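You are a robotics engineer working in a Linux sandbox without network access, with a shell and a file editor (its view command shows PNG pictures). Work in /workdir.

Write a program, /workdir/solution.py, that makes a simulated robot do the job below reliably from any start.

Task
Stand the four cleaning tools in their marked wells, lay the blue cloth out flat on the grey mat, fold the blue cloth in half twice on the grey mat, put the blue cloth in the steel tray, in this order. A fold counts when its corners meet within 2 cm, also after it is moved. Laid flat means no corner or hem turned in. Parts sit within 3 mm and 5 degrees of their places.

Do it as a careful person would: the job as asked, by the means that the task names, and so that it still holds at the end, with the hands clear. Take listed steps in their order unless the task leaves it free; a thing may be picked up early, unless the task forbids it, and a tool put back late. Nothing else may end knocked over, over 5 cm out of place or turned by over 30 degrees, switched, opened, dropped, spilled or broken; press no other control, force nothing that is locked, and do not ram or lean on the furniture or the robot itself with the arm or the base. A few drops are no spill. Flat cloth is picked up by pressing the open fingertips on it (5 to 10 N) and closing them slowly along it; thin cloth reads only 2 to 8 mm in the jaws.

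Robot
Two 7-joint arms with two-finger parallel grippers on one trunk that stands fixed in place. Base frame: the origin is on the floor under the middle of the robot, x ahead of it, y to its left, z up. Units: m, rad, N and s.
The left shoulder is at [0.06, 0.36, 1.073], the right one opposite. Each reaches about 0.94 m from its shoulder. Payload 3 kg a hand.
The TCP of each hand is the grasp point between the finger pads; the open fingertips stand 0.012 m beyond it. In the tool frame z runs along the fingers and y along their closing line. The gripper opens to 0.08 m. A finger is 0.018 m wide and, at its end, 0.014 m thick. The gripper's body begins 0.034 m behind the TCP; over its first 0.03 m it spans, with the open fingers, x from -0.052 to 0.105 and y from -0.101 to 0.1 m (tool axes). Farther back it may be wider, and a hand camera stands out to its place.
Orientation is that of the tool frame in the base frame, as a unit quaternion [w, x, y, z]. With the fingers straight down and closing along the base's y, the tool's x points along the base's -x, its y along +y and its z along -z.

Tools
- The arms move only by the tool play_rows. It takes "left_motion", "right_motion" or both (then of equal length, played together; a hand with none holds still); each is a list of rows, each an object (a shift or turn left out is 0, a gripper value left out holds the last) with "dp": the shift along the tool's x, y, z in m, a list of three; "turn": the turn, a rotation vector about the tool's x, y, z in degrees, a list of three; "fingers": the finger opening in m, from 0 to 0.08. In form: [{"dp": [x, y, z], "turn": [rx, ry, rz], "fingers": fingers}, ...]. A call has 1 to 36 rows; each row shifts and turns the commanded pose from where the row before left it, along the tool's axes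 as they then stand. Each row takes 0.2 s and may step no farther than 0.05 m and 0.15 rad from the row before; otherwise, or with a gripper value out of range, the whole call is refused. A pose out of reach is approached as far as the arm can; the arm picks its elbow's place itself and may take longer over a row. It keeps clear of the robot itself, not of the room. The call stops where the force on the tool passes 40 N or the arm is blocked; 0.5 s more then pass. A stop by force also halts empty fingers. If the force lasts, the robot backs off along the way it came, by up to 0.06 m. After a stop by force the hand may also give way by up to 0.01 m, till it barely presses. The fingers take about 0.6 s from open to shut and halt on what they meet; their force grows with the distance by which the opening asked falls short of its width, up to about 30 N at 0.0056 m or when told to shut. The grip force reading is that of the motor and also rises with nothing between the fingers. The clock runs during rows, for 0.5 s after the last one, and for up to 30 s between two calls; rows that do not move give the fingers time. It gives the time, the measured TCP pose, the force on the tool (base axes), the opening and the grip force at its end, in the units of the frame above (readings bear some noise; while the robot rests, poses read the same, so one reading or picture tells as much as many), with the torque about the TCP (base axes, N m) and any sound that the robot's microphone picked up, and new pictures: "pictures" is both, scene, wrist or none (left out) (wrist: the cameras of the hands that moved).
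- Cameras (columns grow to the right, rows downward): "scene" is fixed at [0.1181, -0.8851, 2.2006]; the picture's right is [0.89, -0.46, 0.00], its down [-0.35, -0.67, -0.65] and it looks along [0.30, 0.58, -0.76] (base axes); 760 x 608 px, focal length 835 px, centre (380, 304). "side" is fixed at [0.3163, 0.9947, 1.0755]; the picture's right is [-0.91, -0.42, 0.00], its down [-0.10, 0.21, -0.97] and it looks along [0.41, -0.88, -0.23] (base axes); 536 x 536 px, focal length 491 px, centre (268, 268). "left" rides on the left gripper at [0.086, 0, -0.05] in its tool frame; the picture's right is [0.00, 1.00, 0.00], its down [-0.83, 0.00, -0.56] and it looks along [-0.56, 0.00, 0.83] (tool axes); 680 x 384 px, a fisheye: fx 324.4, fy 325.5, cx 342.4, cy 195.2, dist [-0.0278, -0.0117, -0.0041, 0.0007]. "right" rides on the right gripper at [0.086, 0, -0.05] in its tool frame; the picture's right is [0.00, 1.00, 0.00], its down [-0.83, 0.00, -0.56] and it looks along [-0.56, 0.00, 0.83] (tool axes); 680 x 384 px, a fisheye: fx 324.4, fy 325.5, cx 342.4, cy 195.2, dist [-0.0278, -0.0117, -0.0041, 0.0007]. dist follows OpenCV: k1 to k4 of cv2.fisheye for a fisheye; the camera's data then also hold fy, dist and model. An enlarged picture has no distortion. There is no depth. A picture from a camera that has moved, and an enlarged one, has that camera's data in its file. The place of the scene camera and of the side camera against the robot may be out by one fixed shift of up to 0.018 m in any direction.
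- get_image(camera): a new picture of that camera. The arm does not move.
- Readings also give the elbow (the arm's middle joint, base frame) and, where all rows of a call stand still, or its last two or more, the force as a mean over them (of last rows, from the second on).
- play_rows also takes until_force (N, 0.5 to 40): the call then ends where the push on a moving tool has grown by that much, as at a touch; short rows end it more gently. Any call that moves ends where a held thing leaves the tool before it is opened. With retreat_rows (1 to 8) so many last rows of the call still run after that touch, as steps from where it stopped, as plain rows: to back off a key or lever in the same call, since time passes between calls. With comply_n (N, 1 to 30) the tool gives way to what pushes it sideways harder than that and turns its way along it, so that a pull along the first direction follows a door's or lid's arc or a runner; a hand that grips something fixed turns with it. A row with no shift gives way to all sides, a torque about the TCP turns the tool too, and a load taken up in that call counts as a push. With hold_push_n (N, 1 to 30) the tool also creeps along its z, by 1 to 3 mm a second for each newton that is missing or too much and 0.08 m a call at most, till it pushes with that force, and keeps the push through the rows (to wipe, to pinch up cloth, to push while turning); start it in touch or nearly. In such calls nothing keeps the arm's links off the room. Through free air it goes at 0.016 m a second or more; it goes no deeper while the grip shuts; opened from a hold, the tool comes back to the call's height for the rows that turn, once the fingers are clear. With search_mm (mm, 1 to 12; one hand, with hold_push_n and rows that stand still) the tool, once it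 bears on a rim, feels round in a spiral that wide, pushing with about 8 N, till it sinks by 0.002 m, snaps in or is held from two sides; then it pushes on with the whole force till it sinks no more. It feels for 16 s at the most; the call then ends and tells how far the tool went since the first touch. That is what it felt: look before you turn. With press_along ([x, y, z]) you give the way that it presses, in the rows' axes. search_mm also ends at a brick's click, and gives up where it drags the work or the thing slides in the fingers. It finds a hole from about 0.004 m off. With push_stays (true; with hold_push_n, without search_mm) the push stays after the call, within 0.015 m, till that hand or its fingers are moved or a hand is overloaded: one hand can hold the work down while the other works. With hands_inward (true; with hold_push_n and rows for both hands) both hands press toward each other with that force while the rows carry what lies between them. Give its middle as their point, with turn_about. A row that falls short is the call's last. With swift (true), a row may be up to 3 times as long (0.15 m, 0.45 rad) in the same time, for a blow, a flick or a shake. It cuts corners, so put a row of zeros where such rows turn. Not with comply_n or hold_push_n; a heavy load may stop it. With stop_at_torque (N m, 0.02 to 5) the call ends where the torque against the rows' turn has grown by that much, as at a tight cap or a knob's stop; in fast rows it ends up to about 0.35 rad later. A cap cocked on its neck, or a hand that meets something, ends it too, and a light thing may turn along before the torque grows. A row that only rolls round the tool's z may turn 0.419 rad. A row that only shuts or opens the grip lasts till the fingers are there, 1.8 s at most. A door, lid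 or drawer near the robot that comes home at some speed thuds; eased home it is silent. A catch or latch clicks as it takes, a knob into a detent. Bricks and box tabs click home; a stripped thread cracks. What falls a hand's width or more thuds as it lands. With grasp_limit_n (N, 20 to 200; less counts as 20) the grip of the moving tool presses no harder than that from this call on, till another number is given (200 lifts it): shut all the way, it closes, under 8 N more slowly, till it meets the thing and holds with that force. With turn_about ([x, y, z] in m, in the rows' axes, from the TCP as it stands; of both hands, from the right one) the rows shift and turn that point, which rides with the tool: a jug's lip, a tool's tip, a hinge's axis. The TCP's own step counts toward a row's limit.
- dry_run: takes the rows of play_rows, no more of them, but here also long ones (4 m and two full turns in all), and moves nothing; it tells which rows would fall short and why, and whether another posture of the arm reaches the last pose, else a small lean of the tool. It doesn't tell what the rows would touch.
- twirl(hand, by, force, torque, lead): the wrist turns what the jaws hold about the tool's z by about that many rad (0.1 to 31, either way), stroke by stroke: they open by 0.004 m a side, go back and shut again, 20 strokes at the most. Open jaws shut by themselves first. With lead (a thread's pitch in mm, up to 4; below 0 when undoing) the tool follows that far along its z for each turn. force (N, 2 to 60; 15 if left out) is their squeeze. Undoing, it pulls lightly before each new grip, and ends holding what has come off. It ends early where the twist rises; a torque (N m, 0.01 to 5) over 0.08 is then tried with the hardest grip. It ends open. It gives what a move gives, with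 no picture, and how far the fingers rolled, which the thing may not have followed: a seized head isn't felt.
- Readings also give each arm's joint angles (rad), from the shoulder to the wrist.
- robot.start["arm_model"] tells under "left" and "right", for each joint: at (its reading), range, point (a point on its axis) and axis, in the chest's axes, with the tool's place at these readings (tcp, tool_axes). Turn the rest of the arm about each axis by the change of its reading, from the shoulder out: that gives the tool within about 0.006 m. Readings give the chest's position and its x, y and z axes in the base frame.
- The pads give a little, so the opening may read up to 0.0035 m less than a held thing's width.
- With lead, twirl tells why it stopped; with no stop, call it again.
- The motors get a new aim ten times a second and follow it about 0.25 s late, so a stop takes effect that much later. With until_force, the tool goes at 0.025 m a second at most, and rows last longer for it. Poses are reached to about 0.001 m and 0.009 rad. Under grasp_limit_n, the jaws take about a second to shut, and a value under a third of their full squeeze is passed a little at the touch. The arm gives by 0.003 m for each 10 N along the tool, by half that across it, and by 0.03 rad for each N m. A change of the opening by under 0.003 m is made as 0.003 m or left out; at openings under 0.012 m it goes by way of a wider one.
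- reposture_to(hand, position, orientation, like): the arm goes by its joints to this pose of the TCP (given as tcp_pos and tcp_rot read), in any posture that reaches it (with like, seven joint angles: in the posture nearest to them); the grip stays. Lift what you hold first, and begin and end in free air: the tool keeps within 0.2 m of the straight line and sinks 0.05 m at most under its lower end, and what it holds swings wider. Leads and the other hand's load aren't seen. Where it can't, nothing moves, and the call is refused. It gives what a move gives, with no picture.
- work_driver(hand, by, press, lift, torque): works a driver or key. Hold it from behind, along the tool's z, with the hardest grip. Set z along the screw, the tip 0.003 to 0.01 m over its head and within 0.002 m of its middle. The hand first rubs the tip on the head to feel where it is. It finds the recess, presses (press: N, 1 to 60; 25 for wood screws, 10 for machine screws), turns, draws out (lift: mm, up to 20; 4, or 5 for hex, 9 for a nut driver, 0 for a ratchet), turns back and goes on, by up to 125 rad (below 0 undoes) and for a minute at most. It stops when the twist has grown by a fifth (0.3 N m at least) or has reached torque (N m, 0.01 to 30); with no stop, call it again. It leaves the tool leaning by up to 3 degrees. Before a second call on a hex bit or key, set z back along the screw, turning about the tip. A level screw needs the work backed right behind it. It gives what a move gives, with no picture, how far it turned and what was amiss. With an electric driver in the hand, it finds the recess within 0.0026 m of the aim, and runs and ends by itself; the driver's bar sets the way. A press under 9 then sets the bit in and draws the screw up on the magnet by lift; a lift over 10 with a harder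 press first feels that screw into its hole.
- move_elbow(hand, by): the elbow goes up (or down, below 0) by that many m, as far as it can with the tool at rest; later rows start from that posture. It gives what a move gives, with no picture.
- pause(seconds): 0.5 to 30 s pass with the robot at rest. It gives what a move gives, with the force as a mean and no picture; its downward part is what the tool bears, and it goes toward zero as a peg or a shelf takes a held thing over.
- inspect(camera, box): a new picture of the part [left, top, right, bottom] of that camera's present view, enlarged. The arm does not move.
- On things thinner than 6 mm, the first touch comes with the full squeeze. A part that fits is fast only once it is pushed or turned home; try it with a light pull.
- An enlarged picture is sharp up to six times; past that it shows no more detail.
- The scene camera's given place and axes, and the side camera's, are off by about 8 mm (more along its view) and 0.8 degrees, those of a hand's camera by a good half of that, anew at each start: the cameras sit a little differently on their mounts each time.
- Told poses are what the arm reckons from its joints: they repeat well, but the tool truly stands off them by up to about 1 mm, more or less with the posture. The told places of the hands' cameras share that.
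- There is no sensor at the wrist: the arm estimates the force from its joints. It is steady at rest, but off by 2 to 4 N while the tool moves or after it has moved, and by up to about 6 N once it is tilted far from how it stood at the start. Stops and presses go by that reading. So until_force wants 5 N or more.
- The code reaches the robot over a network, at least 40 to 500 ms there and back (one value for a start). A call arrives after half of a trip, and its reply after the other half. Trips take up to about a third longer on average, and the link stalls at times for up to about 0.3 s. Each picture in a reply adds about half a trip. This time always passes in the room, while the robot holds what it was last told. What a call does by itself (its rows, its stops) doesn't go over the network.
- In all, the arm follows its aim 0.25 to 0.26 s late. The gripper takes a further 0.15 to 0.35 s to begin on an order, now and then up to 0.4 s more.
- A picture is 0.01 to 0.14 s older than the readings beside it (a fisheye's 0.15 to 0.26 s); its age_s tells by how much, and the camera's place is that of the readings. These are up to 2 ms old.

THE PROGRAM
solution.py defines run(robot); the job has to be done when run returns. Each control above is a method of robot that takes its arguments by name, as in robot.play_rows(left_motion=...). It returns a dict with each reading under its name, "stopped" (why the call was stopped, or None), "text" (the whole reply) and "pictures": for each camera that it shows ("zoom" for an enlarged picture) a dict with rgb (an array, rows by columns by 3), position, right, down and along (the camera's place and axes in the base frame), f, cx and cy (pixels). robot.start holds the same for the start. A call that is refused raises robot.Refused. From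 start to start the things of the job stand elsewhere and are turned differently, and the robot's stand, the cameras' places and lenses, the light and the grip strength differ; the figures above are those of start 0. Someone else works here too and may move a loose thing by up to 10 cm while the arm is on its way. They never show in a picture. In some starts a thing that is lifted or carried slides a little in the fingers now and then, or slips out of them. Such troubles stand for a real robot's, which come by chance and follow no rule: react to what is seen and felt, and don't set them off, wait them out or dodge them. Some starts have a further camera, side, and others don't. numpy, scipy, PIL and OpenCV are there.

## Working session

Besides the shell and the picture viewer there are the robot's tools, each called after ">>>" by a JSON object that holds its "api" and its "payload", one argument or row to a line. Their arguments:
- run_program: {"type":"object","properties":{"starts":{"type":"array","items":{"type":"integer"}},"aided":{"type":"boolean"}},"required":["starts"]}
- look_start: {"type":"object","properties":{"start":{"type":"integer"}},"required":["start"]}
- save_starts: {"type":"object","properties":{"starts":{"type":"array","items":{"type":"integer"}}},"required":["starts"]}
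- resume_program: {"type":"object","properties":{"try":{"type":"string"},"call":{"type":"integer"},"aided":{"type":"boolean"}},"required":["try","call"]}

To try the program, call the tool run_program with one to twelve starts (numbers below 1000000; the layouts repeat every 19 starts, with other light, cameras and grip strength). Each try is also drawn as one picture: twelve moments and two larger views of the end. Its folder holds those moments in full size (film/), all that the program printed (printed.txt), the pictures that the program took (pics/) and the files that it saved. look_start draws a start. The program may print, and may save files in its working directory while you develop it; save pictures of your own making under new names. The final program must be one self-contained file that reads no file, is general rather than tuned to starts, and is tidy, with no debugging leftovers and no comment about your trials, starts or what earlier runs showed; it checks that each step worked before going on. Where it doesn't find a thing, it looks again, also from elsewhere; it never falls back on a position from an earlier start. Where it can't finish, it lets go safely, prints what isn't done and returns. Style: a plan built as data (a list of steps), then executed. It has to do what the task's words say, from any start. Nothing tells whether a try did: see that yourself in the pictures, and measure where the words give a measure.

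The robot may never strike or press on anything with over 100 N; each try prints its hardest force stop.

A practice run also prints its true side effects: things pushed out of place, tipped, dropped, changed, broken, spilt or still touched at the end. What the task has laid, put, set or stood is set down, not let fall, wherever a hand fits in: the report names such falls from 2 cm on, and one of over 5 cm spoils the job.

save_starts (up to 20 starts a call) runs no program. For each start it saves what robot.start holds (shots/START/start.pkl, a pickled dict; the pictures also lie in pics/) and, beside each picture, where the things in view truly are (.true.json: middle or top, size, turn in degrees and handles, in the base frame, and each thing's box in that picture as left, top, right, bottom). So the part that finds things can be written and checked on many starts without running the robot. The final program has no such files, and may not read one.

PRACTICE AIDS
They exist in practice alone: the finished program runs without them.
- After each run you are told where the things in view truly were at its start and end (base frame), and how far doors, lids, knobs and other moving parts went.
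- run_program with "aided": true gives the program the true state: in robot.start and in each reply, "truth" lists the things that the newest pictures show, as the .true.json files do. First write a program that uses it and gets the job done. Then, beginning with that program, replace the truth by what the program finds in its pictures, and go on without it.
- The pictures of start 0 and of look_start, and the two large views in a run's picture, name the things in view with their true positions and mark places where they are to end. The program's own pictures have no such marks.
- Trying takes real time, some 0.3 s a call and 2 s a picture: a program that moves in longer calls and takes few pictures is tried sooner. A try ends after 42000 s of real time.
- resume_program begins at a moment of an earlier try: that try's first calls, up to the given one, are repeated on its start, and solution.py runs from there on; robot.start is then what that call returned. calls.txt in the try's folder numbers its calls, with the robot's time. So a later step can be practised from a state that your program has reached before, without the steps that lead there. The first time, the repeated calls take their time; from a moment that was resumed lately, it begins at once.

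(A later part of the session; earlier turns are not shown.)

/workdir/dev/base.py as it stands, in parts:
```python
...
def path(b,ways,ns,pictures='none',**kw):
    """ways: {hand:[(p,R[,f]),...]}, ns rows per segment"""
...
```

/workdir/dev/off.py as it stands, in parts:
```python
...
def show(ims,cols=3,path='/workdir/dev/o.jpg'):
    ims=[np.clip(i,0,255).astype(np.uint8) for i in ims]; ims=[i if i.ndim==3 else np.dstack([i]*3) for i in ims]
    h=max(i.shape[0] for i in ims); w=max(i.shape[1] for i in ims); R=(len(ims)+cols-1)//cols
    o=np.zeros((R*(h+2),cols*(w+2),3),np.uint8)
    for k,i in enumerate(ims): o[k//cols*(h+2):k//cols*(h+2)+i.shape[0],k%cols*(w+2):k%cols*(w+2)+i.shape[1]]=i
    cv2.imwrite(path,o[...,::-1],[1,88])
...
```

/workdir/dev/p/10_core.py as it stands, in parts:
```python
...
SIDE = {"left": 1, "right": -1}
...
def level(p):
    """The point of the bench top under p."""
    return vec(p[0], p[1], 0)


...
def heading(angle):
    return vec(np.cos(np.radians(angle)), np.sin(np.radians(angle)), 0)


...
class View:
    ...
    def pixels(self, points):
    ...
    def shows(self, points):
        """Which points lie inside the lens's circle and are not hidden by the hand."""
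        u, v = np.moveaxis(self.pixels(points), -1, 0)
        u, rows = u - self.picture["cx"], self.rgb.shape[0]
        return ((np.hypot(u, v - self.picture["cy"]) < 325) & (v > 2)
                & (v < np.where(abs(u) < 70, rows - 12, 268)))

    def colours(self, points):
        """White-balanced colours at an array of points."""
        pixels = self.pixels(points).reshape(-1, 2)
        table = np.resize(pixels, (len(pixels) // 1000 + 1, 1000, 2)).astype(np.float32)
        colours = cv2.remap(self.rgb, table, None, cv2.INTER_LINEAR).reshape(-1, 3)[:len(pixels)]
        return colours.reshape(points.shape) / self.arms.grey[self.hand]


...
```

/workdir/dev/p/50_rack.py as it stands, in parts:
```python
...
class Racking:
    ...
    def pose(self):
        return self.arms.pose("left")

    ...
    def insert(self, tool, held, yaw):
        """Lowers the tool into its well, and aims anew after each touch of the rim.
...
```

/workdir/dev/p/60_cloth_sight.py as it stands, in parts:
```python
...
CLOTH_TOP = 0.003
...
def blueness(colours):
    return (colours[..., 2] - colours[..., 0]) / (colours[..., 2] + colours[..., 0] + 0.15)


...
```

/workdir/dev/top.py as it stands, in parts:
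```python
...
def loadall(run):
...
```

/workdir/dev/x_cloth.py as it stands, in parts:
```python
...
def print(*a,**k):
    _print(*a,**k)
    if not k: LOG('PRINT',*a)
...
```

```bash
cd /workdir; cat dev/x_log.py dev/x_cloth.py dev/x_pinch.py /tmp/x_v.py; echo ------; cat dev/n.py dev/fl.py dev/smoke.py dev/mkres.py; cat dev/x_res.py; ls runs | tail -40
```

```text
import pickle,traceback,functools
np.set_printoptions(precision=4,suppress=True,linewidth=200)
_L=open('log.txt','w'); _A=[]; _V=[]; _N=[0]
def LOG(*a): print(f"[{_N[0]} {_A[0].reply['time_s']:.0f}s]" if _A else '',*a,file=_L,flush=True)
def _f(x):
    if isinstance(x,Tool): return x.name
    if isinstance(x,Pose): return f'P({x.at} y{x.yaw:.0f} t{x.tilt[:2].round(1)})'
    if isinstance(x,Stance): return f'S({x.foot} {np.round(x.axis,3)})' if x.foot.ndim==1 else 'Ss'
    if isinstance(x,View): return f'V{x.n}'
    if isinstance(x,(tuple,list)): return '('+', '.join(_f(y) for y in x[:6])+')'
    if isinstance(x,dict): return '{'+', '.join(f'{_f(k)}:{_f(y)}' for k,y in x.items())+'}'
    if isinstance(x,(float,np.floating)): return f'{x:.4f}'
    if isinstance(x,np.ndarray): return str(x) if x.size<9 else 'arr'
    if isinstance(x,(str,int,bool,np.bool_)) or x is None: return str(x)
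    return '.'
def TRUTH(name):
    return _T.get(name)
_T={}
class _R:
    def __init__(s,r): s.r=r; s.start=r.start; s.Refused=r.Refused; s.t(r.start)
    def t(s,o):
        for t in o.get('truth') or []: _T[t['name']]=t
    def __getattr__(s,n):
        f=getattr(s.r,n)
        def g(**k):
            _N[0]+=1; o=f(**k); s.t(o)
            if o.get('stopped'): LOG('   STOP',o['stopped'][:110])
            for l in o['text'].split('\n'):
                if 'sound' in l.lower() or 'short' in l or 'reach' in l or 'heard' in l: LOG('   TEXT',l[:200])
            return o
        return g
def watch(owner,*names):
    for n in names:
        f=owner[n] if isinstance(owner,dict) else getattr(owner,n)
        def mk(f,n):
            @functools.wraps(f)
            def g(*a,**k):
                try: r=f(*a,**k)
                except Trouble as e: LOG(n,_f(a),'TROUBLE',e); raise
                x=''
                for t in a:
                    if isinstance(t,Tool) and TRUTH(t.name): x=f" | true {TRUTH(t.name)['centre']} tilt {TRUTH(t.name).get('tilt')}"
                LOG(n,_f([y for y in a if _f(y)!='.']),'->',_f(r),x); return r
            return g
        if isinstance(owner,dict): owner[n]=mk(f,n)
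        else: setattr(owner,n,mk(f,n))
_vi=View.__init__
def _vinit(s,arms,hand,picture):
    _vi(s,arms,hand,picture); s.n=_N[0]
    _V.append(dict(n=s.n,hand=hand,pic={k:v for k,v in picture.items() if k!='rgb'},axes=s.tool_axes,at=arms.pose(hand).at,yaw=arms.pose(hand).yaw,mount=dict(arms.mount),grey=dict(arms.grey),bench=arms.bench_height,opening=arms.opening(hand),truth=dict(_T)))
View.__init__=_vinit
_ai=Arms.__init__
def _ainit(s,robot): _ai(s,_R(robot)); _A.append(s)
Arms.__init__=_ainit
def guarded(f,*a):
    try: f(*a)
    except Exception as e: LOG(traceback.format_exc()); print('EXC',repr(e))
    pickle.dump(_V,open('views.pkl','wb'))
def TC():
    t=TRUTH('blue cloth'); return np.array(t['own_corners'])-[0,0,0.74] if t else np.zeros((4,3))
def mm(x): return np.round(np.array(x)*1e3,1).tolist()
def gap(C,pairs): return mm([np.linalg.norm(C[a]-C[b]) for a,b in pairs])
_f0=_f
def _f(x):
    if isinstance(x,Outline): return f'O(mid {x.middle[:2]} turn {bearing(x.ahead):.1f} size {mm(x.size)} area {x.area/CLOTH**2:.3f} whole {x.whole})'
    return _f0(x)
def _note(s,*v):
    C=TC(); LOG('NOTE',_f(v),'| true',mm(C)); _S.append((v[0],_N[0],C,s.scene.cloth.rim.astype('f4'),s.scene.mat,[x for x in v[1:] if not isinstance(x,Outline)])); pickle.dump(_S,open('notes.pkl','wb'))
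_S=[]
import inspect
_see=ClothHands.see
def _seew(s,*a,**k):
    r=_see(s,*a,**k); names=[f.function for f in inspect.stack()[1:5]]
    kind=next((k for n,k in (('check_flat','flat'),('check_half','half'),('see_packet','packet'),('see_in_tray','packet')) if n in names),None)
    if kind: _note(s,kind,*([r.is_full_square(),round(r.area/CLOTH**2,3)] if kind=='flat' else []))
    return r
ClothHands.see=_seew
_fc=find_cloth
def find_cloth(v,*a):
    r=_fc(v,*a); C=TC()
    LOG('find_cloth',_f(v),_f(r),'| true corners to rim',mm([r.inside(c) for c in C]) if r else None,'sides',gap(C,[(0,1),(1,2),(2,3),(3,0)]),'diag',gap(C,[(0,2),(1,3)]),'z',mm(C[:,2])); return r
_nh=Outline.near_hem
def _near(s):
    e,n=_nh(s); C=TC(); LOG('   hem',mm([min((c-e[h] for c in C),key=np.linalg.norm) for h in HANDS])); return e,n
Outline.near_hem=_near
_p=ClothHands.pinch
def _pinch(s,g,*a,**k):
    _p(s,g,*a,**k); LOG('   pinched',[(s.arms.opening(h),round(s.arms.pose(h).at[2],4)) for h in g])
ClothHands.pinch=_pinch
watch(globals(),'find_tray','find_right_edge')
watch(Stowing,'clamp_corner')
_mp=make_plan
def make_plan(robot):
    P=_mp(robot)
    for st in P:
        def mk(st,f):
            def g(): LOG('=====',st.goal); return f()
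            return g
        st.action=mk(st,st.action)
    return [st for st in P if not any(k in st.goal for k in SKIP)]
SKIP=[]
_print=print
def print(*a,**k):
    _print(*a,**k)
    if not k: LOG('PRINT',*a)
_run=run
def run(robot):
    guarded(_run,robot); C=TC()
    if C.any(): print('END gap',max(gap(C,itertools.combinations(range(4),2))))
def _rel(s,tag):
    a=s.arms; a.play({h:[{}] for h in HANDS},pictures='wrist',persist=True); [View(a,h,a.reply['pictures'][h]) for h in HANDS]
    C=TC(); out={}
    for h in HANDS:
        p=a.pose(h); c=min(C,key=lambda c:np.linalg.norm(c-p.at)); inward=heading(p.yaw+90*SIDE[h]); d=c-p.at
        out[h]=np.round(np.array([d@inward,d@np.cross(Z,inward)*SIDE[h],d[2]])*1e3).astype(int).tolist()+[round(a.opening(h)*1e3,1)]
    LOG('REL',tag,out); _print(tag,out)
def run(robot): guarded(_run,robot)
def _run(robot):
    arms, scene = Arms(robot), Scene(); self=Folding(arms,scene)
    survey(arms,scene); set_right_camera(arms,scene)
    heap = self.search()
    ends, inward = heap.near_hem()
    self.smooth_back(ends, inward)
    self.draw_off_mat(ends, inward)
    ends, inward = self.see_with_both((ends["left"] + ends["right"]) / 2 + 0.06 * inward, inward).near_hem()
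    along = np.cross(Z, inward)
    def at(a,b): return {hand: abreast(hand, ends[hand] + a * inward - b * SIDE[hand] * along, 0, inward) for hand in HANDS}
    trial(self,at,inward); _rel(self,'pinch')
def trial(self,at,inward):
    self.iron(at(0.012,0.007))
    self.pinch(at(HEM_GRIP,0.019),pace=4)
------
import pickle,sys,glob,numpy as np,itertools
np.set_printoptions(precision=1,suppress=True,linewidth=220)
for d in sorted(sum([glob.glob(f'runs/{r}_start*') for r in sys.argv[1].split(',')],[])):
    try: S=pickle.load(open(d+'/notes.pkl','rb'))
    except Exception as e: print(d,'none'); continue
    print(d, 'mat',S[0][4][:2].round(3).tolist())
    for kind,n,C,rim,mat,x in S:
        if len(sys.argv)>2 and kind not in sys.argv[2].split(','): continue
        R=(C-mat)[:,:2]*1e3
        if kind=='flat':
            print(f'  {kind:8}{n:4}',R.round(0).astype(int).tolist(),'z',(C[:,2]*1e3).round(0).tolist(),x)
        elif kind in('half','edge'):
            print(f'  {kind:8}{n:4}',R.round(0).astype(int).tolist(),'C0-C1',R[0]-R[1],'C3-C2',R[3]-R[2])
        elif kind=='corner': pass
        else:
            g=max(np.linalg.norm(C[a]-C[b]) for a,b in itertools.combinations(range(4),2))*1e3
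            print(f'  {kind:8}{n:4} C1',R[1].round(0),'C0',R[0]-R[1],'C2',R[2]-R[1],'C3',R[3]-R[1],'z',C[:,2]*1e3,f'gap {g:.1f}')
from off import *
import glob,sys,itertools
np.set_printoptions(precision=0,suppress=True,linewidth=220,floatmode='fixed')
rows=[]
for d in sorted(sum([glob.glob(f'/workdir/runs/{r}_start*') for r in sys.argv[1].split(',')],[])):
    try: S=pickle.load(open(d+'/notes.pkl','rb'))
    except Exception: continue
    F=[s for s in S if s[0]=='flat']; H=[s for s in S if s[0]=='half']; P=[s for s in S if s[0]=='packet']
    if not (F and H and P): continue
    f=[s for s in F if s[1]<H[0][1]][-1]; o=Outline(f[3].astype(float),True,[]); K=np.array([o.corner(*s) for s in((-1,-1),(1,-1),(1,1),(-1,1))])
    left=unit(K[2]-K[1]); ah=np.cross(left,Z); B=np.array([ah,left]).T
    h=H[0][2]; e=P[-1][2]; p=P[0][2]
    r=np.r_[apart(K[0],K[3]),apart(K[1],K[2]),(K[0]-K[1])@B,(K[3]-K[2])@B,(h[0]-h[1])[:2],(h[3]-h[2])[:2],(p[[0,2,3]]-p[1])[:,:2].ravel(),-(e[[0,2,3]]-e[1])[:,:2].ravel(),(e[3]-e[0])[2],max(np.linalg.norm(a-b) for a,b in itertools.combinations(e,2))]*1e3
    rows.append(r); print(f'{d.split("/")[-1]:14}',*[' '.join(f'{v:4.0f}' for v in r[a:b])+' |' for a,b in((0,2),(2,6),(6,10),(10,16),(16,22),(22,24))])
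R=np.array([r for r in rows if r[-1]<20])
for n,r in(('mean',R.mean(0)),('sd',R.std(0))): print(f'{n:14}',*[' '.join(f'{v:4.1f}' for v in r[a:b])+' |' for a,b in((0,2),(2,6),(6,10),(10,16),(16,22),(22,24))])
pickle.dump(np.array(rows),open('/tmp/rows.pkl','wb'))
"""runs solution.py against a kinematic dummy that draws a flat scene"""
import pickle,os,sys,numpy as np,cv2
from scipy.spatial.transform import Rotation as Rot
os.makedirs('/tmp/smoke',exist_ok=True); os.chdir('/tmp/smoke')
G={}; exec(compile(open('/workdir/solution.py').read(),'solution.py','exec'),G)
S=pickle.load(open('/workdir/shots/0/start.pkl','rb')); m=np.array([.718,.165,0])
def sq(c,a,b,t=0):
    R=Rot.from_rotvec([0,0,t],degrees=True).as_matrix(); return [m+c+R@np.array([i*a,j*b,0]) for i,j in((1,1),(1,-1),(-1,-1),(-1,1))]
V=lambda x,y:np.array([x,y,0.])
SH={'lay':sq(V(-.1,-.33),.08,.135),'flat':sq(V(-.025,-.026),.137,.137),'half':sq(V(-.1,-.026),.071,.137),'packet':sq(V(-.1,-.095),.071,.071),
    'edge':sq(V(-.085,-.535-.036+.098),.071,.071,33),'tray':sq(V(.145,-.325),.071,.071)}
class Rb:
    class Refused(Exception): pass
    def __init__(s):
        s.start=dict(S); s.o=dict(S); s.state='lay'; s.t=0; s.n=0
    def pic(s,h):
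        w,x,y,z=s.o[h+'_tcp_rot']; R=Rot.from_quat([x,y,z,w]).as_matrix(); p=dict(S['pictures'][h])
        p.update(position=s.o[h+'_tcp_pos']+R@[.086,0,-.05],right=R@[0,1,0],down=R@[-.829,0,-.559],along=R@[-.559,0,.829])
        a=G['Arms'].__new__(G['Arms']); a.mount={h:np.zeros(6)}; a.bench_height=.74; v=G['View'].__new__(G['View']); v.arms,v.hand,v.picture,v.tool_axes=a,h,p,R
        im=np.zeros((384,680,3),np.uint8); im[:]=(150,120,70)
        P=v.points(np.dstack(np.meshgrid(np.arange(680.),np.arange(384.))),0.002); up=v.rays(np.dstack(np.meshgrid(np.arange(680.),np.arange(384.))))[...,2]>0
        def fill(q,c):
            k=~up
            for i in range(4): e=q[(i+1)%4]-q[i]; d=P-q[i]; k=k&(e[0]*d[...,1]-e[1]*d[...,0]<0)
            im[k]=c
        fill(sq(V(.1,0),.33,.535),(60,60,62)); fill(sq(V(0,0),.18,.175),(140,140,140)); fill(sq(V(.145,-.325),.112,.112),(170,150,110)); fill(SH[s.state],(60,100,185))
        p['rgb']=im; return p
    def play_rows(s,pictures='none',**k):
        s.n+=1; o=s.o=dict(s.o); hs=[h for h in('left','right') if h+'_motion' in k]
        assert len({len(k[h+'_motion']) for h in hs})==1
        for h in hs:
            w,x,y,z=o[h+'_tcp_rot']; R=Rot.from_quat([x,y,z,w]); p=np.array(o[h+'_tcp_pos']); assert 0<len(k[h+'_motion'])<=36
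            for r in k[h+'_motion']:
                dp=np.array(r.get('dp',[0,0,0])); tn=np.array(r.get('turn',[0,0,0])); assert np.linalg.norm(dp)<=.05 and np.linalg.norm(tn)<=8.59,r
                p=p+R.apply(dp); R=R*Rot.from_rotvec(tn,degrees=True)
                if 'fingers' in r: assert 0<=r['fingers']<=.08; o[h+'_opening']=max(.002,r['fingers'])
            x,y,z,w=R.as_quat(); o[h+'_tcp_rot']=np.array([w,x,y,z]); o[h+'_tcp_pos']=p; o[h+'_force']=np.array([0,0,k.get('hold_push_n',0)])
        o['time_s']+=.5+.2*len(k[hs[0]+'_motion']); o['stopped']=None; o['text']=''
        o['pictures']={h:s.pic(h) for h in hs} if pictures!='none' else {}
        return o
R=Rb()
def sv(arms,scene):
    scene.mat=m; scene.leaflet=np.array([[2.,2,2]])
    for t,x in zip(G['TOOLS'],(.1075,.0335,-.034,-.0955)): scene.wells[t]=m+V(x,.23); scene.stances[t]=G['Stance'](m+[x,.23,.006],np.array([0,0,1.]))
G['survey']=sv
def after(c,n,st):
    f=getattr(G[c],n)
    def g(s,*a): r=f(s,*a); R.state=st if c!='Folding' or n!='draw_over_mat' else {'lay':'flat','flat':'half'}[R.state]; return r
    setattr(G[c],n,g)
after('Folding','draw_over_mat',0); after('Folding','fold_second','packet'); after('Stowing','slide_to_edge','edge'); after('Stowing','put_in_tray','tray')
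if len(sys.argv)>1: G['run']=G.get('_run',G['run']); np.seterr(all='raise')
G['run'](R); print(R.n,'calls',round(R.o['time_s']),'s')
if os.path.exists('log.txt') and 'Traceback' in open('log.txt').read(): print(open('log.txt').read()[-1200:])
import pickle,sys,numpy as np
run,call=sys.argv[1],int(sys.argv[2])
V=[v for v in pickle.load(open(f'runs/{run}/views.pkl','rb')) if v['n']<=call]; v=V[-1]
try: mat=pickle.load(open(f'runs/{run}/notes.pkl','rb'))[0][4]
except Exception: mat=np.array(v['truth']['grey mat'].get('top'))*[1,1,0]
yaw={h:[w['yaw'] for w in V if w['hand']==h][-1] for h in('left','right')}
open('dev/x_res.py','w').write(f'''def _setup(robot):
    arms, scene = Arms(robot), Scene()
    arms.mount={{h:np.array(m) for h,m in { {h:m.tolist() for h,m in v['mount'].items()} }.items()}}
    arms.grey={{h:np.array(m,'f4') for h,m in { {h:m.tolist() for h,m in v['grey'].items()} }.items()}}
    arms.bench_height={float(v['bench'])}
    scene.mat=vec(*{mat.tolist()}); scene.leaflet=np.array([[2.,2,2]]); scene.wells={{TOOLS[0]:vec(2,2,0)}}
    arms.yaw={ {h:float(y) for h,y in yaw.items()} }
    return arms,scene
''')
def _setup(robot):
    arms, scene = Arms(robot), Scene()
    arms.mount={h:np.array(m) for h,m in {'left': [0.0006834092892412934, 0.002139989611841419, 0.002915354507090287, 0.29341290666092373, 0.3467788366740228, -0.2871996375161982], 'right': [0.0018835381862426068, 0.0014377292200398828, 0.0018390203431213252, 0.23626574162656547, 0.7595724162127812, -0.23057737414465665]}.items()}
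    arms.grey={h:np.array(m,'f4') for h,m in {'left': [143.78515625, 139.505859375, 124.01953125], 'right': [144.052734375, 142.46144104003906, 130.5439453125]}.items()}
    arms.bench_height=0.7396376577925982
    scene.mat=vec(*[0.6682539788791726, 0.11520521903164893, 0.0]); scene.leaflet=np.array([[2.,2,2]]); scene.wells={TOOLS[0]:vec(2,2,0)}
    arms.yaw={'left': -89.83791869503706, 'right': 89.83791869503706}
    return arms,scene
044_start56
044_start68
045_start49
046_start49
047_start49
048_start49
049_start49
050_start106
050_start49
050_start68
050_start87
051_start106
051_start49
051_start68
051_start87
052_start49
053_start125
053_start49
053_start57
053_start58
053_start59
053_start60
053_start61
053_start62
053_start63
053_start64
053_start65
053_start68
054_start57
055_start57
056_start68
057_start68
058_start106
058_start11
058_start125
058_start144
058_start30
058_start49
058_start68
058_start87
```

```bash
cd /workdir; cat dev/p/20_mat.py dev/p/40_survey.py; cat dev/six.py; cat /tmp/v.py; cat dev/x_lay.py dev/l.sh dev/x_k.py
```

```text
# ---------------------------------------------------------------------------- the mat

MAT_HALF = vec(0.18, 0.175, 0)
MAT_TOP = 0.002


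def brightness(colours):
    return colours.mean(-1)


def trace(view, points, normals, reach, tone, blur=0.001):
    """Looks to both sides of each point for the steepest fall of a tone along its normal.
    Gives the places found and the height of the fall, which is 0 where nothing can be seen."""
    step = 0.00025
    offsets = np.arange(-reach - 2 * blur, reach + 2 * blur, step)
    across = points[:, None] + offsets[:, None] * normals[:, None]
    sideways = np.cross(normals, Z)[:, None]
    profile = np.mean([tone(view.colours(across + k * blur * sideways)) for k in (-1, 0, 1)], 0)
    fall = -gaussian_filter1d(profile, blur / step, axis=1, order=1, mode="nearest") * 2.5 * blur / step
    fall[:, abs(offsets) > reach] = 0
    peak = np.maximum(fall - 0.7 * fall.max(1, keepdims=True), 0) + 1e-9 * (fall == fall.max(1, keepdims=True))
    peak[abs(offsets - offsets[fall.argmax(1), None]) > 3 * blur] = 0
    found = points + (peak @ offsets / np.maximum(peak.sum(1), 1e-12))[:, None] * normals
    return found, fall.max(1) * view.shows(across).all(1)


def outline(centre, half, count):
    """Points along the sides of a rectangle that lies square to the robot, with their normals."""
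    shares = np.linspace(-0.92, 0.92, count)
    normals = np.repeat([X, Y, -X, -Y], count, 0)
    return centre + half * (normals + np.tile(shares, 4)[:, None] * np.cross(Z, normals)), normals


def mosaic(views, grid, tone):
    """The middle value of a tone over all views that show each point; nan where none does."""
    layers = [np.ma.array(tone(view.colours(grid.points)), mask=~view.shows(grid.points)) for view in views]
    return np.ma.median(np.ma.array(layers), 0).filled(np.nan)


def find_shape(views, grid, rim, normals, turns, gap):
    """The place and turn at which a light shape with this rim stands out best from the dark
    bench, or None."""
    light = np.log(mosaic(views, grid, brightness) + 0.02)
    border = int(abs(rim).max() * 1.5 / grid.step)
    rows, columns = light.shape
    light = np.pad(light, border, constant_values=np.nan)

    def beside(offset):
        row, column = border + np.rint(offset[:2] / grid.step).astype(int)
        return light[row:row + rows, column:column + columns]

    def contrast(turn):
        steps = [beside(point - gap * normal) - beside(point + gap * normal)
                 for point, normal in zip(rim @ turned(-turn * Z), normals @ turned(-turn * Z))]
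        return np.nan_to_num(np.tanh(np.array(steps) / 0.4), nan=0.2).mean(0)

    score, turn = max(((contrast(turn), turn) for turn in turns), key=lambda pair: pair[0].max())
    return (level(grid.best(score)), turn) if score.max() > 0.55 else None


def find_mat(views):
    grid = Grid(vec(0.66, 0.12, MAT_TOP), 0.5, 0.6, 0.004)
    found = find_shape(views, grid, *outline(np.zeros(3), MAT_HALF, 16), [0], 0.006)
    return found and found[0]


def find_leaflet(views, mat):
    """Points on the instruction card that leans behind the mat, from its lower left corner."""
    rim = np.r_[np.outer(np.linspace(0.008, 0.3, 18), -Y), np.outer(np.linspace(0.006, 0.02, 6), X)]
    normals = np.repeat([-X, Y], [18, 6], 0)
    found = find_shape(views, Grid(mat + vec(0.28, 0.2, 0), 0.11, 0.3, 0.003), rim, normals, range(-12, 13, 2), 0.005)
    corner, turn = found or (mat + vec(0.2, 0.36, 0), 0)
    along, up = np.mgrid[0:0.43:0.01, 0:0.27:0.01].reshape(2, -1, 1)
    return corner + (along * -Y + up * vec(0.55, 0, 1)) @ turned(-turn * Z)


def calibrate(arms, hand, views, mat, doubt):
    """Fits the camera's mount and the bench's height to the mat's edges in several views,
    and balances the camera's colours on the mat. The doubt is how far the mat's place may
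    be out so far. Gives the middle of the mat."""
    prior = vec(*[0.005] * 3, *[0.6] * 3, doubt, doubt, doubt / 2)
    start = vec(*np.zeros(6), mat[0], mat[1], arms.bench_height)

    def adopt(values):
        arms.mount[hand], arms.bench_height = values[:6], values[8]
        return vec(values[6], values[7], MAT_TOP)

    def misses(values, edges):
        centre = adopt(values)
        return np.concatenate([((view.points(pixels, MAT_TOP) - centre - MAT_HALF * normals) * normals).sum(1)
                               for view, pixels, normals in edges])

    values = start
    for reach in (0.013, 0.005, 0.003):
        rim, normals = outline(adopt(values), MAT_HALF, 30)
        edges = []
        for view in views:
            found, fall = trace(view, rim, normals, reach, brightness)
            good = (fall > 0.1) & (np.linalg.norm(rim - view.camera()[0], axis=1) < 0.55)
            edges.append((view, view.pixels(found[good]), normals[good]))
        values = least_squares(lambda v: np.r_[misses(v, edges) / 0.0005, (v - start) / prior],
                               values, loss="soft_l1", x_scale=prior).x
    left_over = abs(misses(values, edges))
    if len(left_over) < 100 or np.median(left_over) > 0.001:
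        raise Trouble(f"the mat's edges do not fit in the {hand} camera")
    face = Grid(adopt(values), 0.15, 0.15, 0.01).points
    arms.grey[hand] = arms.grey[hand] * np.median(
        np.concatenate([view.colours(face)[view.shows(face)] for view in views]), 0)
    return level(values[6:8])
# ---------------------------------------------------------------------------- the survey

OVERVIEWS = (Pose(vec(0.5, 0.18, 0.41), 0), Pose(vec(0.4, 0.1, 0.45), 0), Pose(vec(0.6, 0.25, 0.41), 0))
MAT_VIEWS = {   # from the middle of the mat
    "left": (Pose(vec(0, 0.14, 0.28), -175).leant(25, 0), Pose(vec(-0.03, 0.2, 0.26), -90).leant(20, 90),
             Pose(vec(-0.06, 0.2, 0.2), -10).leant(20, 170), Pose(vec(-0.1, 0.1, 0.26), 0),
             Pose(vec(-0.04, 0.16, 0.26), 80)),
    "right": (Pose(vec(0, -0.1, 0.28), 190).leant(25, 20), Pose(vec(-0.08, -0.16, 0.24), 90).leant(20, -90),
              Pose(vec(-0.1, -0.06, 0.24), -40), Pose(vec(-0.14, -0.14, 0.26), 0)),
}
PARKED = {"left": Pose(vec(-0.2, 0.3, 0.28), -45), "right": Pose(vec(-0.15, -0.42, 0.28), 45)}


@dataclass
class Scene:
    """What is known of the bench."""
    mat: np.ndarray = None
    leaflet: np.ndarray = None
    wells: dict = field(default_factory=dict)
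    stances: dict = field(default_factory=dict)
    cloth: "Outline" = None
    tray: tuple = None          # its middle and its turn
    edge: float = None          # the y of the bench's right edge

    def obstacles(self, but=None):
        rims = [well + (tool.foot_radius + 0.0045) * heading(angle) + height * Z
                for tool, well in self.wells.items() for angle in range(0, 360, 30) for height in (0.01, WELL_RIM)]
        tools = [tool.surface(stance) for tool, stance in self.stances.items() if tool is not but]
        return np.concatenate([self.leaflet, rims, *tools])


def look_round(arms, hand, mat, poses):
    return [view for pose in poses for view in arms.look_from({hand: pose.moved(mat)})]


def survey(arms, scene):
    """Finds the mat, sets the left camera right by it, and finds the wells and the leaflet."""
    arms.rise(HANDS, 0.36)
    arms.move({"right": Pose(vec(0.4, -0.36, 0.38), 0)})
    for pose in OVERVIEWS:
        mat = find_mat(arms.look_from({"left": pose}))
        if mat is not None:
            break
    else:
        raise Trouble("the mat is not to be seen")
    views = look_round(arms, "left", mat, MAT_VIEWS["left"])
    scene.mat = calibrate(arms, "left", views, mat, 0.03)
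    scene.leaflet = find_leaflet(views, scene.mat)
    for tool in TOOLS:
        scene.wells[tool], clearness = find_well(views, tool, scene.mat + 0.26 * Y, (0.18, 0.07), 0.0005)
        if clearness < 0.15:
            raise Trouble(f"the well of the {tool.name} is not to be seen")


def park(arms, scene, hands):
    arms.rise(hands, 0.16)
    arms.move({hand: PARKED[hand].moved(scene.mat) for hand in hands}, 0.048)


def set_right_camera(arms, scene):
    park(arms, scene, ["left"])
    calibrate(arms, "right", look_round(arms, "right", scene.mat, MAT_VIEWS["right"][::-1]), scene.mat, 0.0007)
import cv2,glob,numpy as np,sys
F=sorted(glob.glob(f'/workdir/runs/{sys.argv[1]}/pics/*_*t.png'))[-int(sys.argv[2]):]
ims=[cv2.imread(f) for f in F]; print([f.split('/')[-1] for f in F])
if len(ims)%2: ims.append(ims[0]*0)
cv2.imwrite('/workdir/dev/o.jpg',np.vstack([np.hstack(ims[i:i+2]) for i in range(0,len(ims),2)]))
import sys; sys.path.insert(0,'/workdir/dev')
from top import *
ims=[]
for spec in sys.argv[2:]:
    run,ns=spec.split(':'); V=loadall(run); m=mat_of(run)
    for n in map(int,ns.split(',')):
        im=np.ascontiguousarray(np.clip(top(V[n],m+vec(-0.03,-0.04,0),0.19,0.0008),0,255).astype(np.uint8)); cv2.putText(im,f'{run} {n}',(5,15),0,0.5,(255,255,0)); ims.append(im)
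show(ims,int(sys.argv[1]))
_rows=[]
def _rel(s,tag):
    a=s.arms; a.play({h:[{}] for h in HANDS},pictures='wrist',persist=True); [View(a,h,a.reply['pictures'][h]) for h in HANDS]
    C=TC(); out={}
    for h in HANDS:
        p=a.pose(h); c=min(C,key=lambda c:np.linalg.norm(c-p.at)); inward=heading(p.yaw+90*SIDE[h]); d=c-p.at
        out[h]=mm([d@inward,d@np.cross(Z,inward)*SIDE[h],d[2]])+[round(a.opening(h)*1e3,1)]
    LOG('REL',tag,out); _rows[-1][tag]=out; _rows[-1][tag+'_n']=_N[0]
_p2=ClothHands.pinch
def _pinch2(s,g,*a,**k): _p2(s,g,*a,**k); _rel(s,'pinch')
ClothHands.pinch=_pinch2
_ir=Folding.iron
def _iron(s,*a): _rows[-1]['free']=TC()-s.scene.mat; _ir(s,*a)
Folding.iron=_iron
def _run(robot):
    arms, scene = Arms(robot), Scene(); f=Folding(arms,scene)
    survey(arms,scene); set_right_camera(arms,scene)
    for k in range(1):
        _rows.append({})
        if not works(robot,f.lay_out,f.check_flat): works(robot,f.recover)
        _rows[-1].update(ironed=TC()-scene.mat,rim=scene.cloth.rim,n=_N[0]); pickle.dump(_rows,open('lay.pkl','wb'))
#!/bin/bash
# l.sh RUN_startS [pattern]
grep -v '^\[.*\] plan\|find_well\|^  File\|^    \|^Traceback' runs/$1/log.txt | grep -E "${2:-.}" | sed 's/ 0\./ ./g; s/-0\./-./g; s/\[0\./[./g; s/  */ /g' | cut -c1-${3:-260}
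def snap(s,tag,h='left'):
    a=s.arms; c=M+vec(-0.15,0.10,0)
    a.look_from({h:abreast(h,c,0.075)})
    LOG(tag,mm(TC()-M))
def _run(robot):
    global M
    arms,scene=_setup(robot); s=Folding(arms,scene); M=scene.mat
    cloth=scene.cloth=find_cloth([View(arms,h,arms.reply['pictures'][h]) for h in HANDS],M+FLAT_PLACE,.26,.26)
    trial(s,cloth)
```

```bash
cd /workdir; for r in 054_start57 055_start57 056_start68 057_start68; do echo == $r; ls runs/$r runs/$r/pics | tr '\n' ' '; echo; cut -c1-250 runs/$r/log.txt; done; cat dev/off.py dev/top.py; cat dev/x_rel.py
```

```text
== 054_start57
runs/054_start57: calls.txt film film.png log.txt notes.pkl pics printed.txt solution.py views.pkl  runs/054_start57/pics: 192_left.json 192_left.png 192_right.json 192_right.png 194_left.json 194_left.png 194_right.json 194_right.png 196_left.json 196_left.png 196_right.json 196_right.png 198_left.json 198_left.png 198_right.json 198_right.png 201_left.json 201_left.png 201_right.json 201_right.png 203_left.json 203_left.png 203_right.json 203_right.png 
[1 299s] down {'left': ([-148.5, 94.3, 20.1], 2.0, [1.1, 0.0, -0.2]), 'right': ([-149.3, -145.9, 19.7], 2.0, [0.6, 1.1, 0.9])} [[-75.8, -189.6, 4.0], [-36.8, -173.6, 3.0], [-23.8, 102.4, 3.0], [-29.8, 86.4, 4.0]]
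[3 302s] open {'left': ([-148.6, 94.3, 19.6], 49.6, [0.8, 0.4, -0.4]), 'right': ([-149.4, -146.0, 19.4], 50.0, [-0.8, 1.7, -0.7])} [[-55.8, -185.6, 6.0], [-18.8, -165.6, 3.0], [-24.8, 105.4, 3.0], [-29.8, 87.4, 4.0]]
[5 304s] back {'left': ([-193.3, 94.1, 23.6], 49.6, [0.1, -0.4, 1.1]), 'right': ([-194.9, -146.3, 23.0], 50.0, [0.5, 2.2, -0.8])} [[-76.8, -190.6, 6.0], [-51.8, -179.6, 3.0], [-23.8, 94.4, 3.0], [-29.8, 79.4, 3.0]]
[7 306s] up {'left': ([-193.6, 94.4, 53.4], 49.6, [0.1, -0.2, 0.8]), 'right': ([-194.4, -146.0, 52.8], 50.0, [0.6, 1.5, 1.0])} [[-76.8, -190.6, 5.0], [-51.8, -179.6, 3.0], [-23.8, 94.4, 3.0], [-29.8, 79.4, 3.0]]
[9 309s] high {'left': ([-192.4, 94.6, 149.7], 49.6, [0.0, 0.0, -0.4]), 'right': ([-194.1, -145.8, 149.4], 50.0, [-0.2, 2.0, 0.0])} [[-76.8, -190.6, 5.0], [-51.8, -179.6, 3.0], [-23.8, 94.4, 3.0], [-29.8, 79.4, 3.0]]
[11 311s] find_cloth (V11, V11) O(mid [0.6145 0.124 ] turn -6.0 size [148.4, 291.5] area 0.515 whole True) | true corners to rim [-1.4, -0.7, 0.1, 6.6] sides [27.4, 275.4, 16.2, 274.1] diag [289.9, 259.9] z [5.0, 3.0, 3.0, 3.0]
[11 311s] NOTE (half) | true [[641.0, -25.0, 5.0], [666.0, -14.0, 3.0], [694.0, 260.0, 3.0], [688.0, 245.0, 3.0]]
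[11 311s] PRINT END gap 289.9
== 055_start57
runs/055_start57: calls.txt film film.png log.txt pics printed.txt solution.py views.pkl  runs/055_start57/pics: 190_left.json 190_left.png 190_right.json 190_right.png 192_left.json 192_left.png 192_right.json 192_right.png 194_left.json 194_left.png 194_right.json 194_right.png 196_left.json 196_left.png 196_right.json 196_right.png 
[1 291s] pinched {'left': ([-19.9, 95.4, 14.5], 2.0, [0.5, -0.9, 8.6]), 'right': ([-21.7, -144.3, 15.5], 2.0, [0.7, 2.2, 7.8])} [[-110.8, -175.6, 3.0], [97.2, -166.6, 3.0], [99.2, 110.4, 3.0], [-136.8, 98.4, 3.0]]
[3 293s] 50 {'left': ([-20.4, 95.1, 45.8], 2.0, [-0.5, -0.1, -0.3]), 'right': ([-22.9, -145.1, 45.7], 2.0, [-0.9, 2.0, -0.4])} [[-118.8, -173.6, 3.0], [87.2, -167.6, 3.0], [93.2, 108.4, 3.0], [-131.8, 100.4, 3.0]]
[5 296s] 150 {'left': ([-19.6, 96.2, 150.3], 2.0, [-0.2, 0.9, 0.1]), 'right': ([-21.9, -143.0, 149.7], 2.0, [-0.5, 1.4, -0.5])} [[-16.8, -174.6, 38.0], [-17.8, -162.6, 18.0], [-10.8, 109.4, 15.0], [-12.8, 100.4, 17.0]]
[7 302s] down {'left': ([-148.7, 94.3, 19.1], 2.0, [-0.4, -1.0, 1.3]), 'right': ([-149.3, -147.9, 21.0], 2.2, [-0.4, 1.3, 2.3])} [[-74.8, -190.6, 4.0], [-33.8, -172.6, 3.0], [-23.8, 103.4, 3.0], [-30.8, 87.4, 4.0]]
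[7 302s] PRINT END gap 298.4
== 056_start68
runs/056_start68: calls.txt film film.png log.txt pics printed.txt solution.py views.pkl  runs/056_start68/pics: 188_left.json 188_left.png 188_right.json 188_right.png 190_left.json 190_left.png 201_left.json 201_left.png 209_left.json 209_left.png 216_left.json 216_left.png 
[0 320s] find_cloth (V0, V0) O(mid [0.6508 0.0954] turn 1.4 size [279.8, 276.5] area 0.960 whole True) | true corners to rim [-1.6, -1.5, -1.4, -0.3] sides [267.1, 273.0, 273.8, 260.2] diag [384.8, 374.4] z [3.0, 3.0, 3.0, 8.0]
[2 323s] before [[-150.3, -162.2, 3.0], [116.7, -155.2, 3.0], [113.7, 117.8, 3.0], [-159.3, 97.8, 8.0]]
[12 338s] 0.024 [[-150.3, -162.2, 3.0], [116.7, -155.2, 3.0], [113.7, 117.8, 3.0], [-158.3, 97.8, 11.0]]
[19 349s] 0.039 [[-150.3, -162.2, 3.0], [116.7, -155.2, 3.0], [113.7, 117.8, 3.0], [-158.3, 98.8, 11.0]]
[26 359s] 0.009 [[-150.3, -162.2, 3.0], [116.7, -155.2, 3.0], [113.7, 117.8, 3.0], [-159.3, 97.8, 10.0]]
[26 359s] PRINT END gap 384.8
== 057_start68
runs/057_start68: calls.txt film film.png log.txt pics printed.txt solution.py views.pkl  runs/057_start68/pics: 189_left.json 189_left.png 189_right.json 189_right.png 194_left.json 194_left.png 194_right.json 194_right.png 200_left.json 200_left.png 207_left.json 207_left.png 215_left.json 215_left.png 
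[0 320s] find_cloth (V0, V0) O(mid [0.651  0.0954] turn 1.4 size [280.1, 276.5] area 0.960 whole True) | true corners to rim [-2.2, -1.5, -1.4, -0.3] sides [267.1, 273.0, 273.8, 260.2] diag [384.8, 374.4] z [3.0, 3.0, 3.0, 8.0]
[0 320s] slack 0.017854390787765795
[5 330s] drawn [[-151.3, -172.2, 2.0], [116.7, -155.2, 3.0], [113.7, 117.8, 3.0], [-159.3, 110.8, 2.0]]
[10 337s] stretched [[-152.3, -172.2, 3.0], [116.7, -155.2, 3.0], [112.7, 116.8, 3.0], [-161.3, 106.8, 8.0]]
[17 348s] 0.024 [[-152.3, -172.2, 3.0], [116.7, -155.2, 3.0], [112.7, 116.8, 3.0], [-161.3, 106.8, 9.0]]
[24 358s] 0.009 [[-152.3, -172.2, 3.0], [116.7, -155.2, 3.0], [112.7, 116.8, 3.0], [-161.3, 105.8, 8.0]]
[24 358s] PRINT END gap 392.1
import glob,pickle,sys,numpy as np,cv2
np.set_printoptions(precision=4,suppress=True,linewidth=170)
for _f in sorted(glob.glob('/workdir/dev/p/*.py')): exec(compile(open(_f).read(),_f,'exec'))
class FR:
    def __init__(s,start): s.start=start
def mkview(a,hand,pic,axes):
    v=View.__new__(View); v.arms,v.hand,v.picture,v.tool_axes=a,hand,pic,axes; v.rgb=np.asarray(pic['rgb'],np.float32); return v
def load029(s):
    out,truth=pickle.load(open(f'/workdir/runs/029_start{s}/views.pkl','rb'))
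    a=Arms(FR({})); return a,[mkview(a,h,p,ax) for t,h,p,ax,tx,j in out],{t['name']:t for t in truth},out
def show(ims,cols=3,path='/workdir/dev/o.jpg'):
    ims=[np.clip(i,0,255).astype(np.uint8) for i in ims]; ims=[i if i.ndim==3 else np.dstack([i]*3) for i in ims]
    h=max(i.shape[0] for i in ims); w=max(i.shape[1] for i in ims); R=(len(ims)+cols-1)//cols
    o=np.zeros((R*(h+2),cols*(w+2),3),np.uint8)
    for k,i in enumerate(ims): o[k//cols*(h+2):k//cols*(h+2)+i.shape[0],k%cols*(w+2):k%cols*(w+2)+i.shape[1]]=i
    cv2.imwrite(path,o[...,::-1],[1,88])
S029=[1,4,5,6,9,12,15,18]
def cal029(s):
    a,V,T,out=load029(s); m=find_mat(V[:1])
    m=calibrate(a,'left',[v for v in V[1:] if v.hand=='left'],m,0.03); calibrate(a,'right',[v for v in V[1:] if v.hand=='right'],m,0.0007)
    return a,V,T,m
def loadrun(run):
    """views of a logged run, by call number"""
    import json,os
    out={}; files=[]
    for f in sorted(glob.glob(f'/workdir/runs/{run}/pics/*.json')):
        if f.endswith('.true.json'): continue
        j=json.load(open(f)); files.append([f[:-5]+'.png',np.r_[j['position'],j['along'],j['f']/1000]])
    for d in pickle.load(open(f'/workdir/runs/{run}/views.pkl','rb')):
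        key=np.r_[d['pic']['position'],d['pic']['along'],d['pic']['f']/1000]
        c=[f for f in files if abs(f[1]-key).max()<1e-5]
        if not c or not os.path.exists(c[0][0]): continue
        files=[f for f in files if f is not c[0]]
        a=Arms(FR({})); a.mount=d['mount']; a.grey=d['grey']; a.bench_height=d['bench']
        v=mkview(a,d['hand'],{**d['pic'],'rgb':cv2.imread(c[0][0])[...,::-1]},d['axes']); v.pose=Pose.of(d['at'],d['axes'],d['yaw']); v.truth=d['truth']; v.opening=d['opening']; v.n=d['n']; v.file=c[0][0]; out[d['n']]=v
    return out
from off import *
def top(views,mid,r=0.19,step=0.0006):
    g=Grid(level(mid)+0.003*Z,r,r,step)
    im=np.dstack([np.nan_to_num(from_above(views,g,lambda c,k=k:c[...,k])) for k in range(3)])
    return (im*150)[::-1,::-1]
def loadall(run):
    import json,os
    out={}; files=[]
    for f in sorted(glob.glob(f'/workdir/runs/{run}/pics/*.json')):
        if f.endswith('.true.json'): continue
        j=json.load(open(f)); files.append([f[:-5]+'.png',np.r_[j['position'],j['along'],j['f']/1000]])
    for d in pickle.load(open(f'/workdir/runs/{run}/views.pkl','rb')):
        key=np.r_[d['pic']['position'],d['pic']['along'],d['pic']['f']/1000]
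        c=[f for f in files if abs(f[1]-key).max()<1e-5]
        if not c or not os.path.exists(c[0][0]): continue
        files=[f for f in files if f is not c[0]]
        a=Arms(FR({})); a.mount=d['mount']; a.grey=d['grey']; a.bench_height=d['bench']
        v=mkview(a,d['hand'],{**d['pic'],'rgb':cv2.imread(c[0][0])[...,::-1]},d['axes']); v.pose=Pose.of(d['at'],d['axes'],d['yaw']); v.truth=d['truth']; v.n=d['n']; v.file=c[0][0]; out.setdefault(d['n'],[]).append(v)
    return out
def mat_of(run): return pickle.load(open(f'/workdir/runs/{run}/notes.pkl','rb'))[0][4]
def snap(a,tag):
    a.play({h:[{}] for h in HANDS},pictures='wrist',persist=True); [View(a,h,a.reply['pictures'][h]) for h in HANDS]
    LOG(tag,{h:(mm(a.pose(h).at-M),round(a.opening(h)*1e3,1),np.round(a.reply[h+'_force'],1).tolist()) for h in HANDS},mm(TC()-M))
def _run(robot):
    global M
    arms,scene=_setup(robot); s=Folding(arms,scene); M=scene.mat
    snap(arms,'pinched'); grips={h:arms.pose(h) for h in HANDS}
    s.glide({hand: [grip.at_height(0.05)] for hand, grip in grips.items()}, [3]); snap(arms,'50')
    s.glide({hand: [grip.at_height(0.15)] for hand, grip in grips.items()}, [6]); snap(arms,'150')
    s.draw_over_mat(grips,FOLD_PATH); snap(arms,'down')
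```

```bash
cd /workdir/dev; python3 fl.py 040,041,042,043,044,053 2>&1 | tail -60; grep -h "REL" ../runs/058*/log.txt
```

```text
040_start38     265  271 | -265    2 -268   -4 |   -1    2   -5    1 |    1    1   -1   -2   -8    4 |    4   -1    2    3   -0   14 |    0   16 |
040_start39     267  273 | -265    1 -266   -5 |    0    1   -4   -1 |    1    1    5   -5   -1    4 |    3   -2    5   -2    6   11 |   -2   13 |
040_start40     268  273 | -264   -1 -270   -6 |    0    0   -5   -1 |    0    1    3   -8   -3    0 |    3   -1    3   -5    3    6 |    3   11 |
040_start41     267  272 | -264    2 -267   -3 |   -2   -1   -3    0 |   -1   -1    3   -2    0    5 |    2   -4    5    1    7   10 |    1   15 |
040_start42     265  273 | -264    2 -268   -6 |   -1    2   -4    0 |   -1    2    1   -3   -5    6 |    1    1    3    2   -0   16 |    2   16 |
040_start43     265  272 | -265    3 -268   -4 |    1    2   -5    0 |    1    2    2   -1    0    5 |    3   -1    4    2    5   12 |    3   13 |
040_start44     265  273 | -264    0 -269   -7 |   -1    2   -4   -1 |   -1    2    2   -4   -3    4 |    2   -3    4   -4    3    9 |    3   13 |
040_start45     266  272 | -265    1 -268   -5 |   -1    2   -6   -1 |    0    2    3   -5   -4    3 |    2   -1    7    1    4   12 |    2   13 |
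040_start47     267  274 | -264    1 -268   -5 |   -1    2   -6   -1 |    0    1    3  -12   -1   -5 |    3   -1    6   -9    3   -1 |    3   11 |
040_start48     266  273 | -265    2 -269   -6 |   -2    2   -5   -1 |    0    2    6   -7   -1    1 |   -0   -2    6   -6    4    6 |    3   12 |
040_start49     261  274 | -264    1 -270  -12 |   -1    2  -20  -14 |    1   -1   -3  -10  -13   11 |    5   -1   -2   -2  -10   18 |   13   27 |
044_start46     266  272 | -266    2 -267   -5 |    0    2   -4    0 |    1    1    3  -13    0   -5 |    4   -2    3  -11    6    1 |    2   12 |
044_start49     261  269 | -263   -2 -273  -11 |   -1    1   -6   -3 |    0    1    3  -14  -35   31 |    4   -3    5  -12   -5   -1 |    6   16 |
044_start50     265  272 | -263   -0 -268   -7 |   -1    3   -5    0 |    0    3    5   -7   -1    1 |    4   -1    7   -7    4    3 |    3   10 |
044_start51     268  275 | -263    1 -268   -5 |   -2    1   -4   -2 |   -1    1    5   -2   -1    7 |    2   -0    5   -2    5   13 |    3   15 |
044_start52     267  271 | -263   -1 -267   -6 |    0    2   -6    0 |    0    2    2   -8   -3    0 |    1   -4    3   -6    2    7 |    3   13 |
044_start53     267  273 | -264    1 -267   -5 |    1    0   -6    1 |    1    0    0   -7   -5   -1 |    3   -1    3   -2    5    9 |    0   12 |
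044_start54     268  273 | -262   -1 -267   -7 |    0   -1   -5   -1 |    1    0    6  -11    1   -3 |    6   -3    8  -11    5   -0 |    3   14 |
044_start55     268  272 | -265   -2 -268   -6 |    2   -1   -4    0 |    2    0    4   -4    0    4 |    1   -3    4   -4    4    8 |    3   12 |
044_start56     266  274 | -264    1 -266   -7 |    0    2   -5   -1 |    0    2    3   -4   -3    5 |    1   -3    3   -4   -0    9 |    3   13 |
044_start68     263  271 | -265   -3 -272  -12 |    0   -1   -5   -5 |    1   -3    0  -11   -2    5 |    5   -3    1   -6   -0   10 |    6   17 |
053_start125    269  270 | -266   -3 -269   -3 |    2   -3   -2    0 |    3   -2    7  -12    5   -6 |    4   -3    8   -8    7    1 |    3   11 |
053_start49     263  268 | -265   -6 -274  -11 |    0    0   -5   -3 |    0    0    5   -7    1    8 |    4   -3    6   -6    2   12 |   10   20 |
053_start57     268  272 | -263   -1 -268   -5 |  -26  -12   -7  -15 |  -26  -12  -13   -2   39  157 |   26   12   13    2  -39 -157 |   -3  181 |
053_start58     265  271 | -264   -1 -266   -7 |   -1    1   -4   -2 |    0    1    2  -11   -4   -4 |    3   -2    2  -11    1   -0 |    3   11 |
053_start59     267  274 | -264    0 -267   -7 |   -1    2   -5    0 |    0    2    5   -4    0    5 |   -2   -2    4   -4    4   10 |    3   14 |
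053_start60     267  272 | -265   -1 -268   -7 |    0    0   -5   -2 |    1    1    6   -8   -1    2 |    3   -3    6   -6    6    8 |    3   14 |
053_start61     266  273 | -264    3 -266   -4 |    0    2   -5    0 |    0    2    6   -6    0    2 |    2   -1    7   -3    5   10 |    3   13 |
053_start62     271  272 | -265   -1 -267   -2 |   -1   -2   -5    0 |    1    0    5   -6    1    3 |    3   -1    3   -6    3   10 |    3   16 |
053_start63     266  270 | -265    1 -266   -3 |   -1   -1   -5    2 |    1    0    1   -2   -3    3 |    4   -1    2   -0    1   10 |    3   12 |
053_start64     268  273 | -264   -0 -269   -6 |    2    0   -5    0 |    2    0    5  -13    0   -6 |    4   -4    8  -13    6   -3 |    2   15 |
053_start65     266  273 | -265   -1 -266   -7 |    1   -1   -5    0 |    1    0    0   -1   -4    5 |    2   -3    2    1    2   12 |    3   15 |
053_start68     258  269 | -264   -6 -273  -17 |    1   -2   -3  -12 |    3   -4   -1  -19   -2   12 |    4   -5   -1  -15   -2   11 |    7   27 |
mean           266.4 272.4 | -264.2  0.3 -267.8 -5.8 | -0.3  0.7 -4.8 -0.6 |  0.5  0.8  3.3 -6.7 -2.8  2.6 |  2.7 -2.0  4.4 -4.6  3.3  7.3 |  2.6 13.5 |
sd              1.7  1.2 |  0.9  1.7  1.6  2.0 |  1.1  1.5  0.9  1.3 |  0.9  1.3  2.1  4.0  6.5  6.6 |  1.6  1.2  2.0  4.5  2.6  5.0 |  1.5  1.8 |
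[51 112s] REL pinch {'left': [4, 8, 5, 8.6], 'right': [-1, 20, -13, 2.0]}
[54 112s] REL pinch {'left': [0, 19, -14, 2.2], 'right': [-2, 22, -14, 2.2]}
[51 112s] REL pinch {'left': [3, 8, 4, 9.2], 'right': [-1, 20, -14, 2.1]}
[54 111s] REL pinch {'left': [-1, 19, -13, 2.0], 'right': [0, 19, -14, 2.0]}
[54 130s] REL pinch {'left': [3, 6, 6, 9.0], 'right': [0, 18, -13, 1.9]}
[54 121s] REL pinch {'left': [0, 20, -13, 1.9], 'right': [0, 20, -13, 1.9]}
[56 137s] REL pinch {'left': [1, 7, 5, 8.9], 'right': [-1, 19, -12, 2.1]}
[52 114s] REL pinch {'left': [1, 7, 6, 7.7], 'right': [-1, 20, -14, 1.9]}
```

```bash
cd /workdir/dev; cat > /tmp/t.py <<'E'
import sys; sys.path.insert(0,'/workdir/dev')
from top import *
V=loadall('055_start57')
ims=[]
for n in (1,3):
  for v in V[n]:
    at=level(v.pose.at); ahead=heading(v.pose.yaw+90*SIDE[v.hand])
    line=at+np.multiply.outer(np.arange(-0.15,0.15,0.001),ahead)[:,None]+np.multiply.outer(np.linspace(-0.03,0.03,31),np.cross(Z,ahead))+CLOTH_TOP*Z
    blue=(blueness(v.colours(line))>0.16)&v.shows(line)
    k=np.flatnonzero(blue.sum(1)>3)
    print(n,v.hand,k[0]-150,k[-1]-150, v.shows(line).sum(1)[[0,20,40,-40,-20,-1]])
    im=v.rgb.copy()
    for p in v.pixels(line[::10,::5]).reshape(-1,2): cv2.circle(im,tuple(int(x) for x in p),1,(255,0,0),-1)
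    ims.append(im)
show(ims,2)
E
python3 /tmp/t.py
```

```text
1 left -14 118 [ 7 16 14 14 16 16]
1 right -89 111 [16 14 13 14 16 14]
3 left -108 114 [31 31 29 29 30 31]
3 right -99 114 [30 29 27 29 30 31]
```

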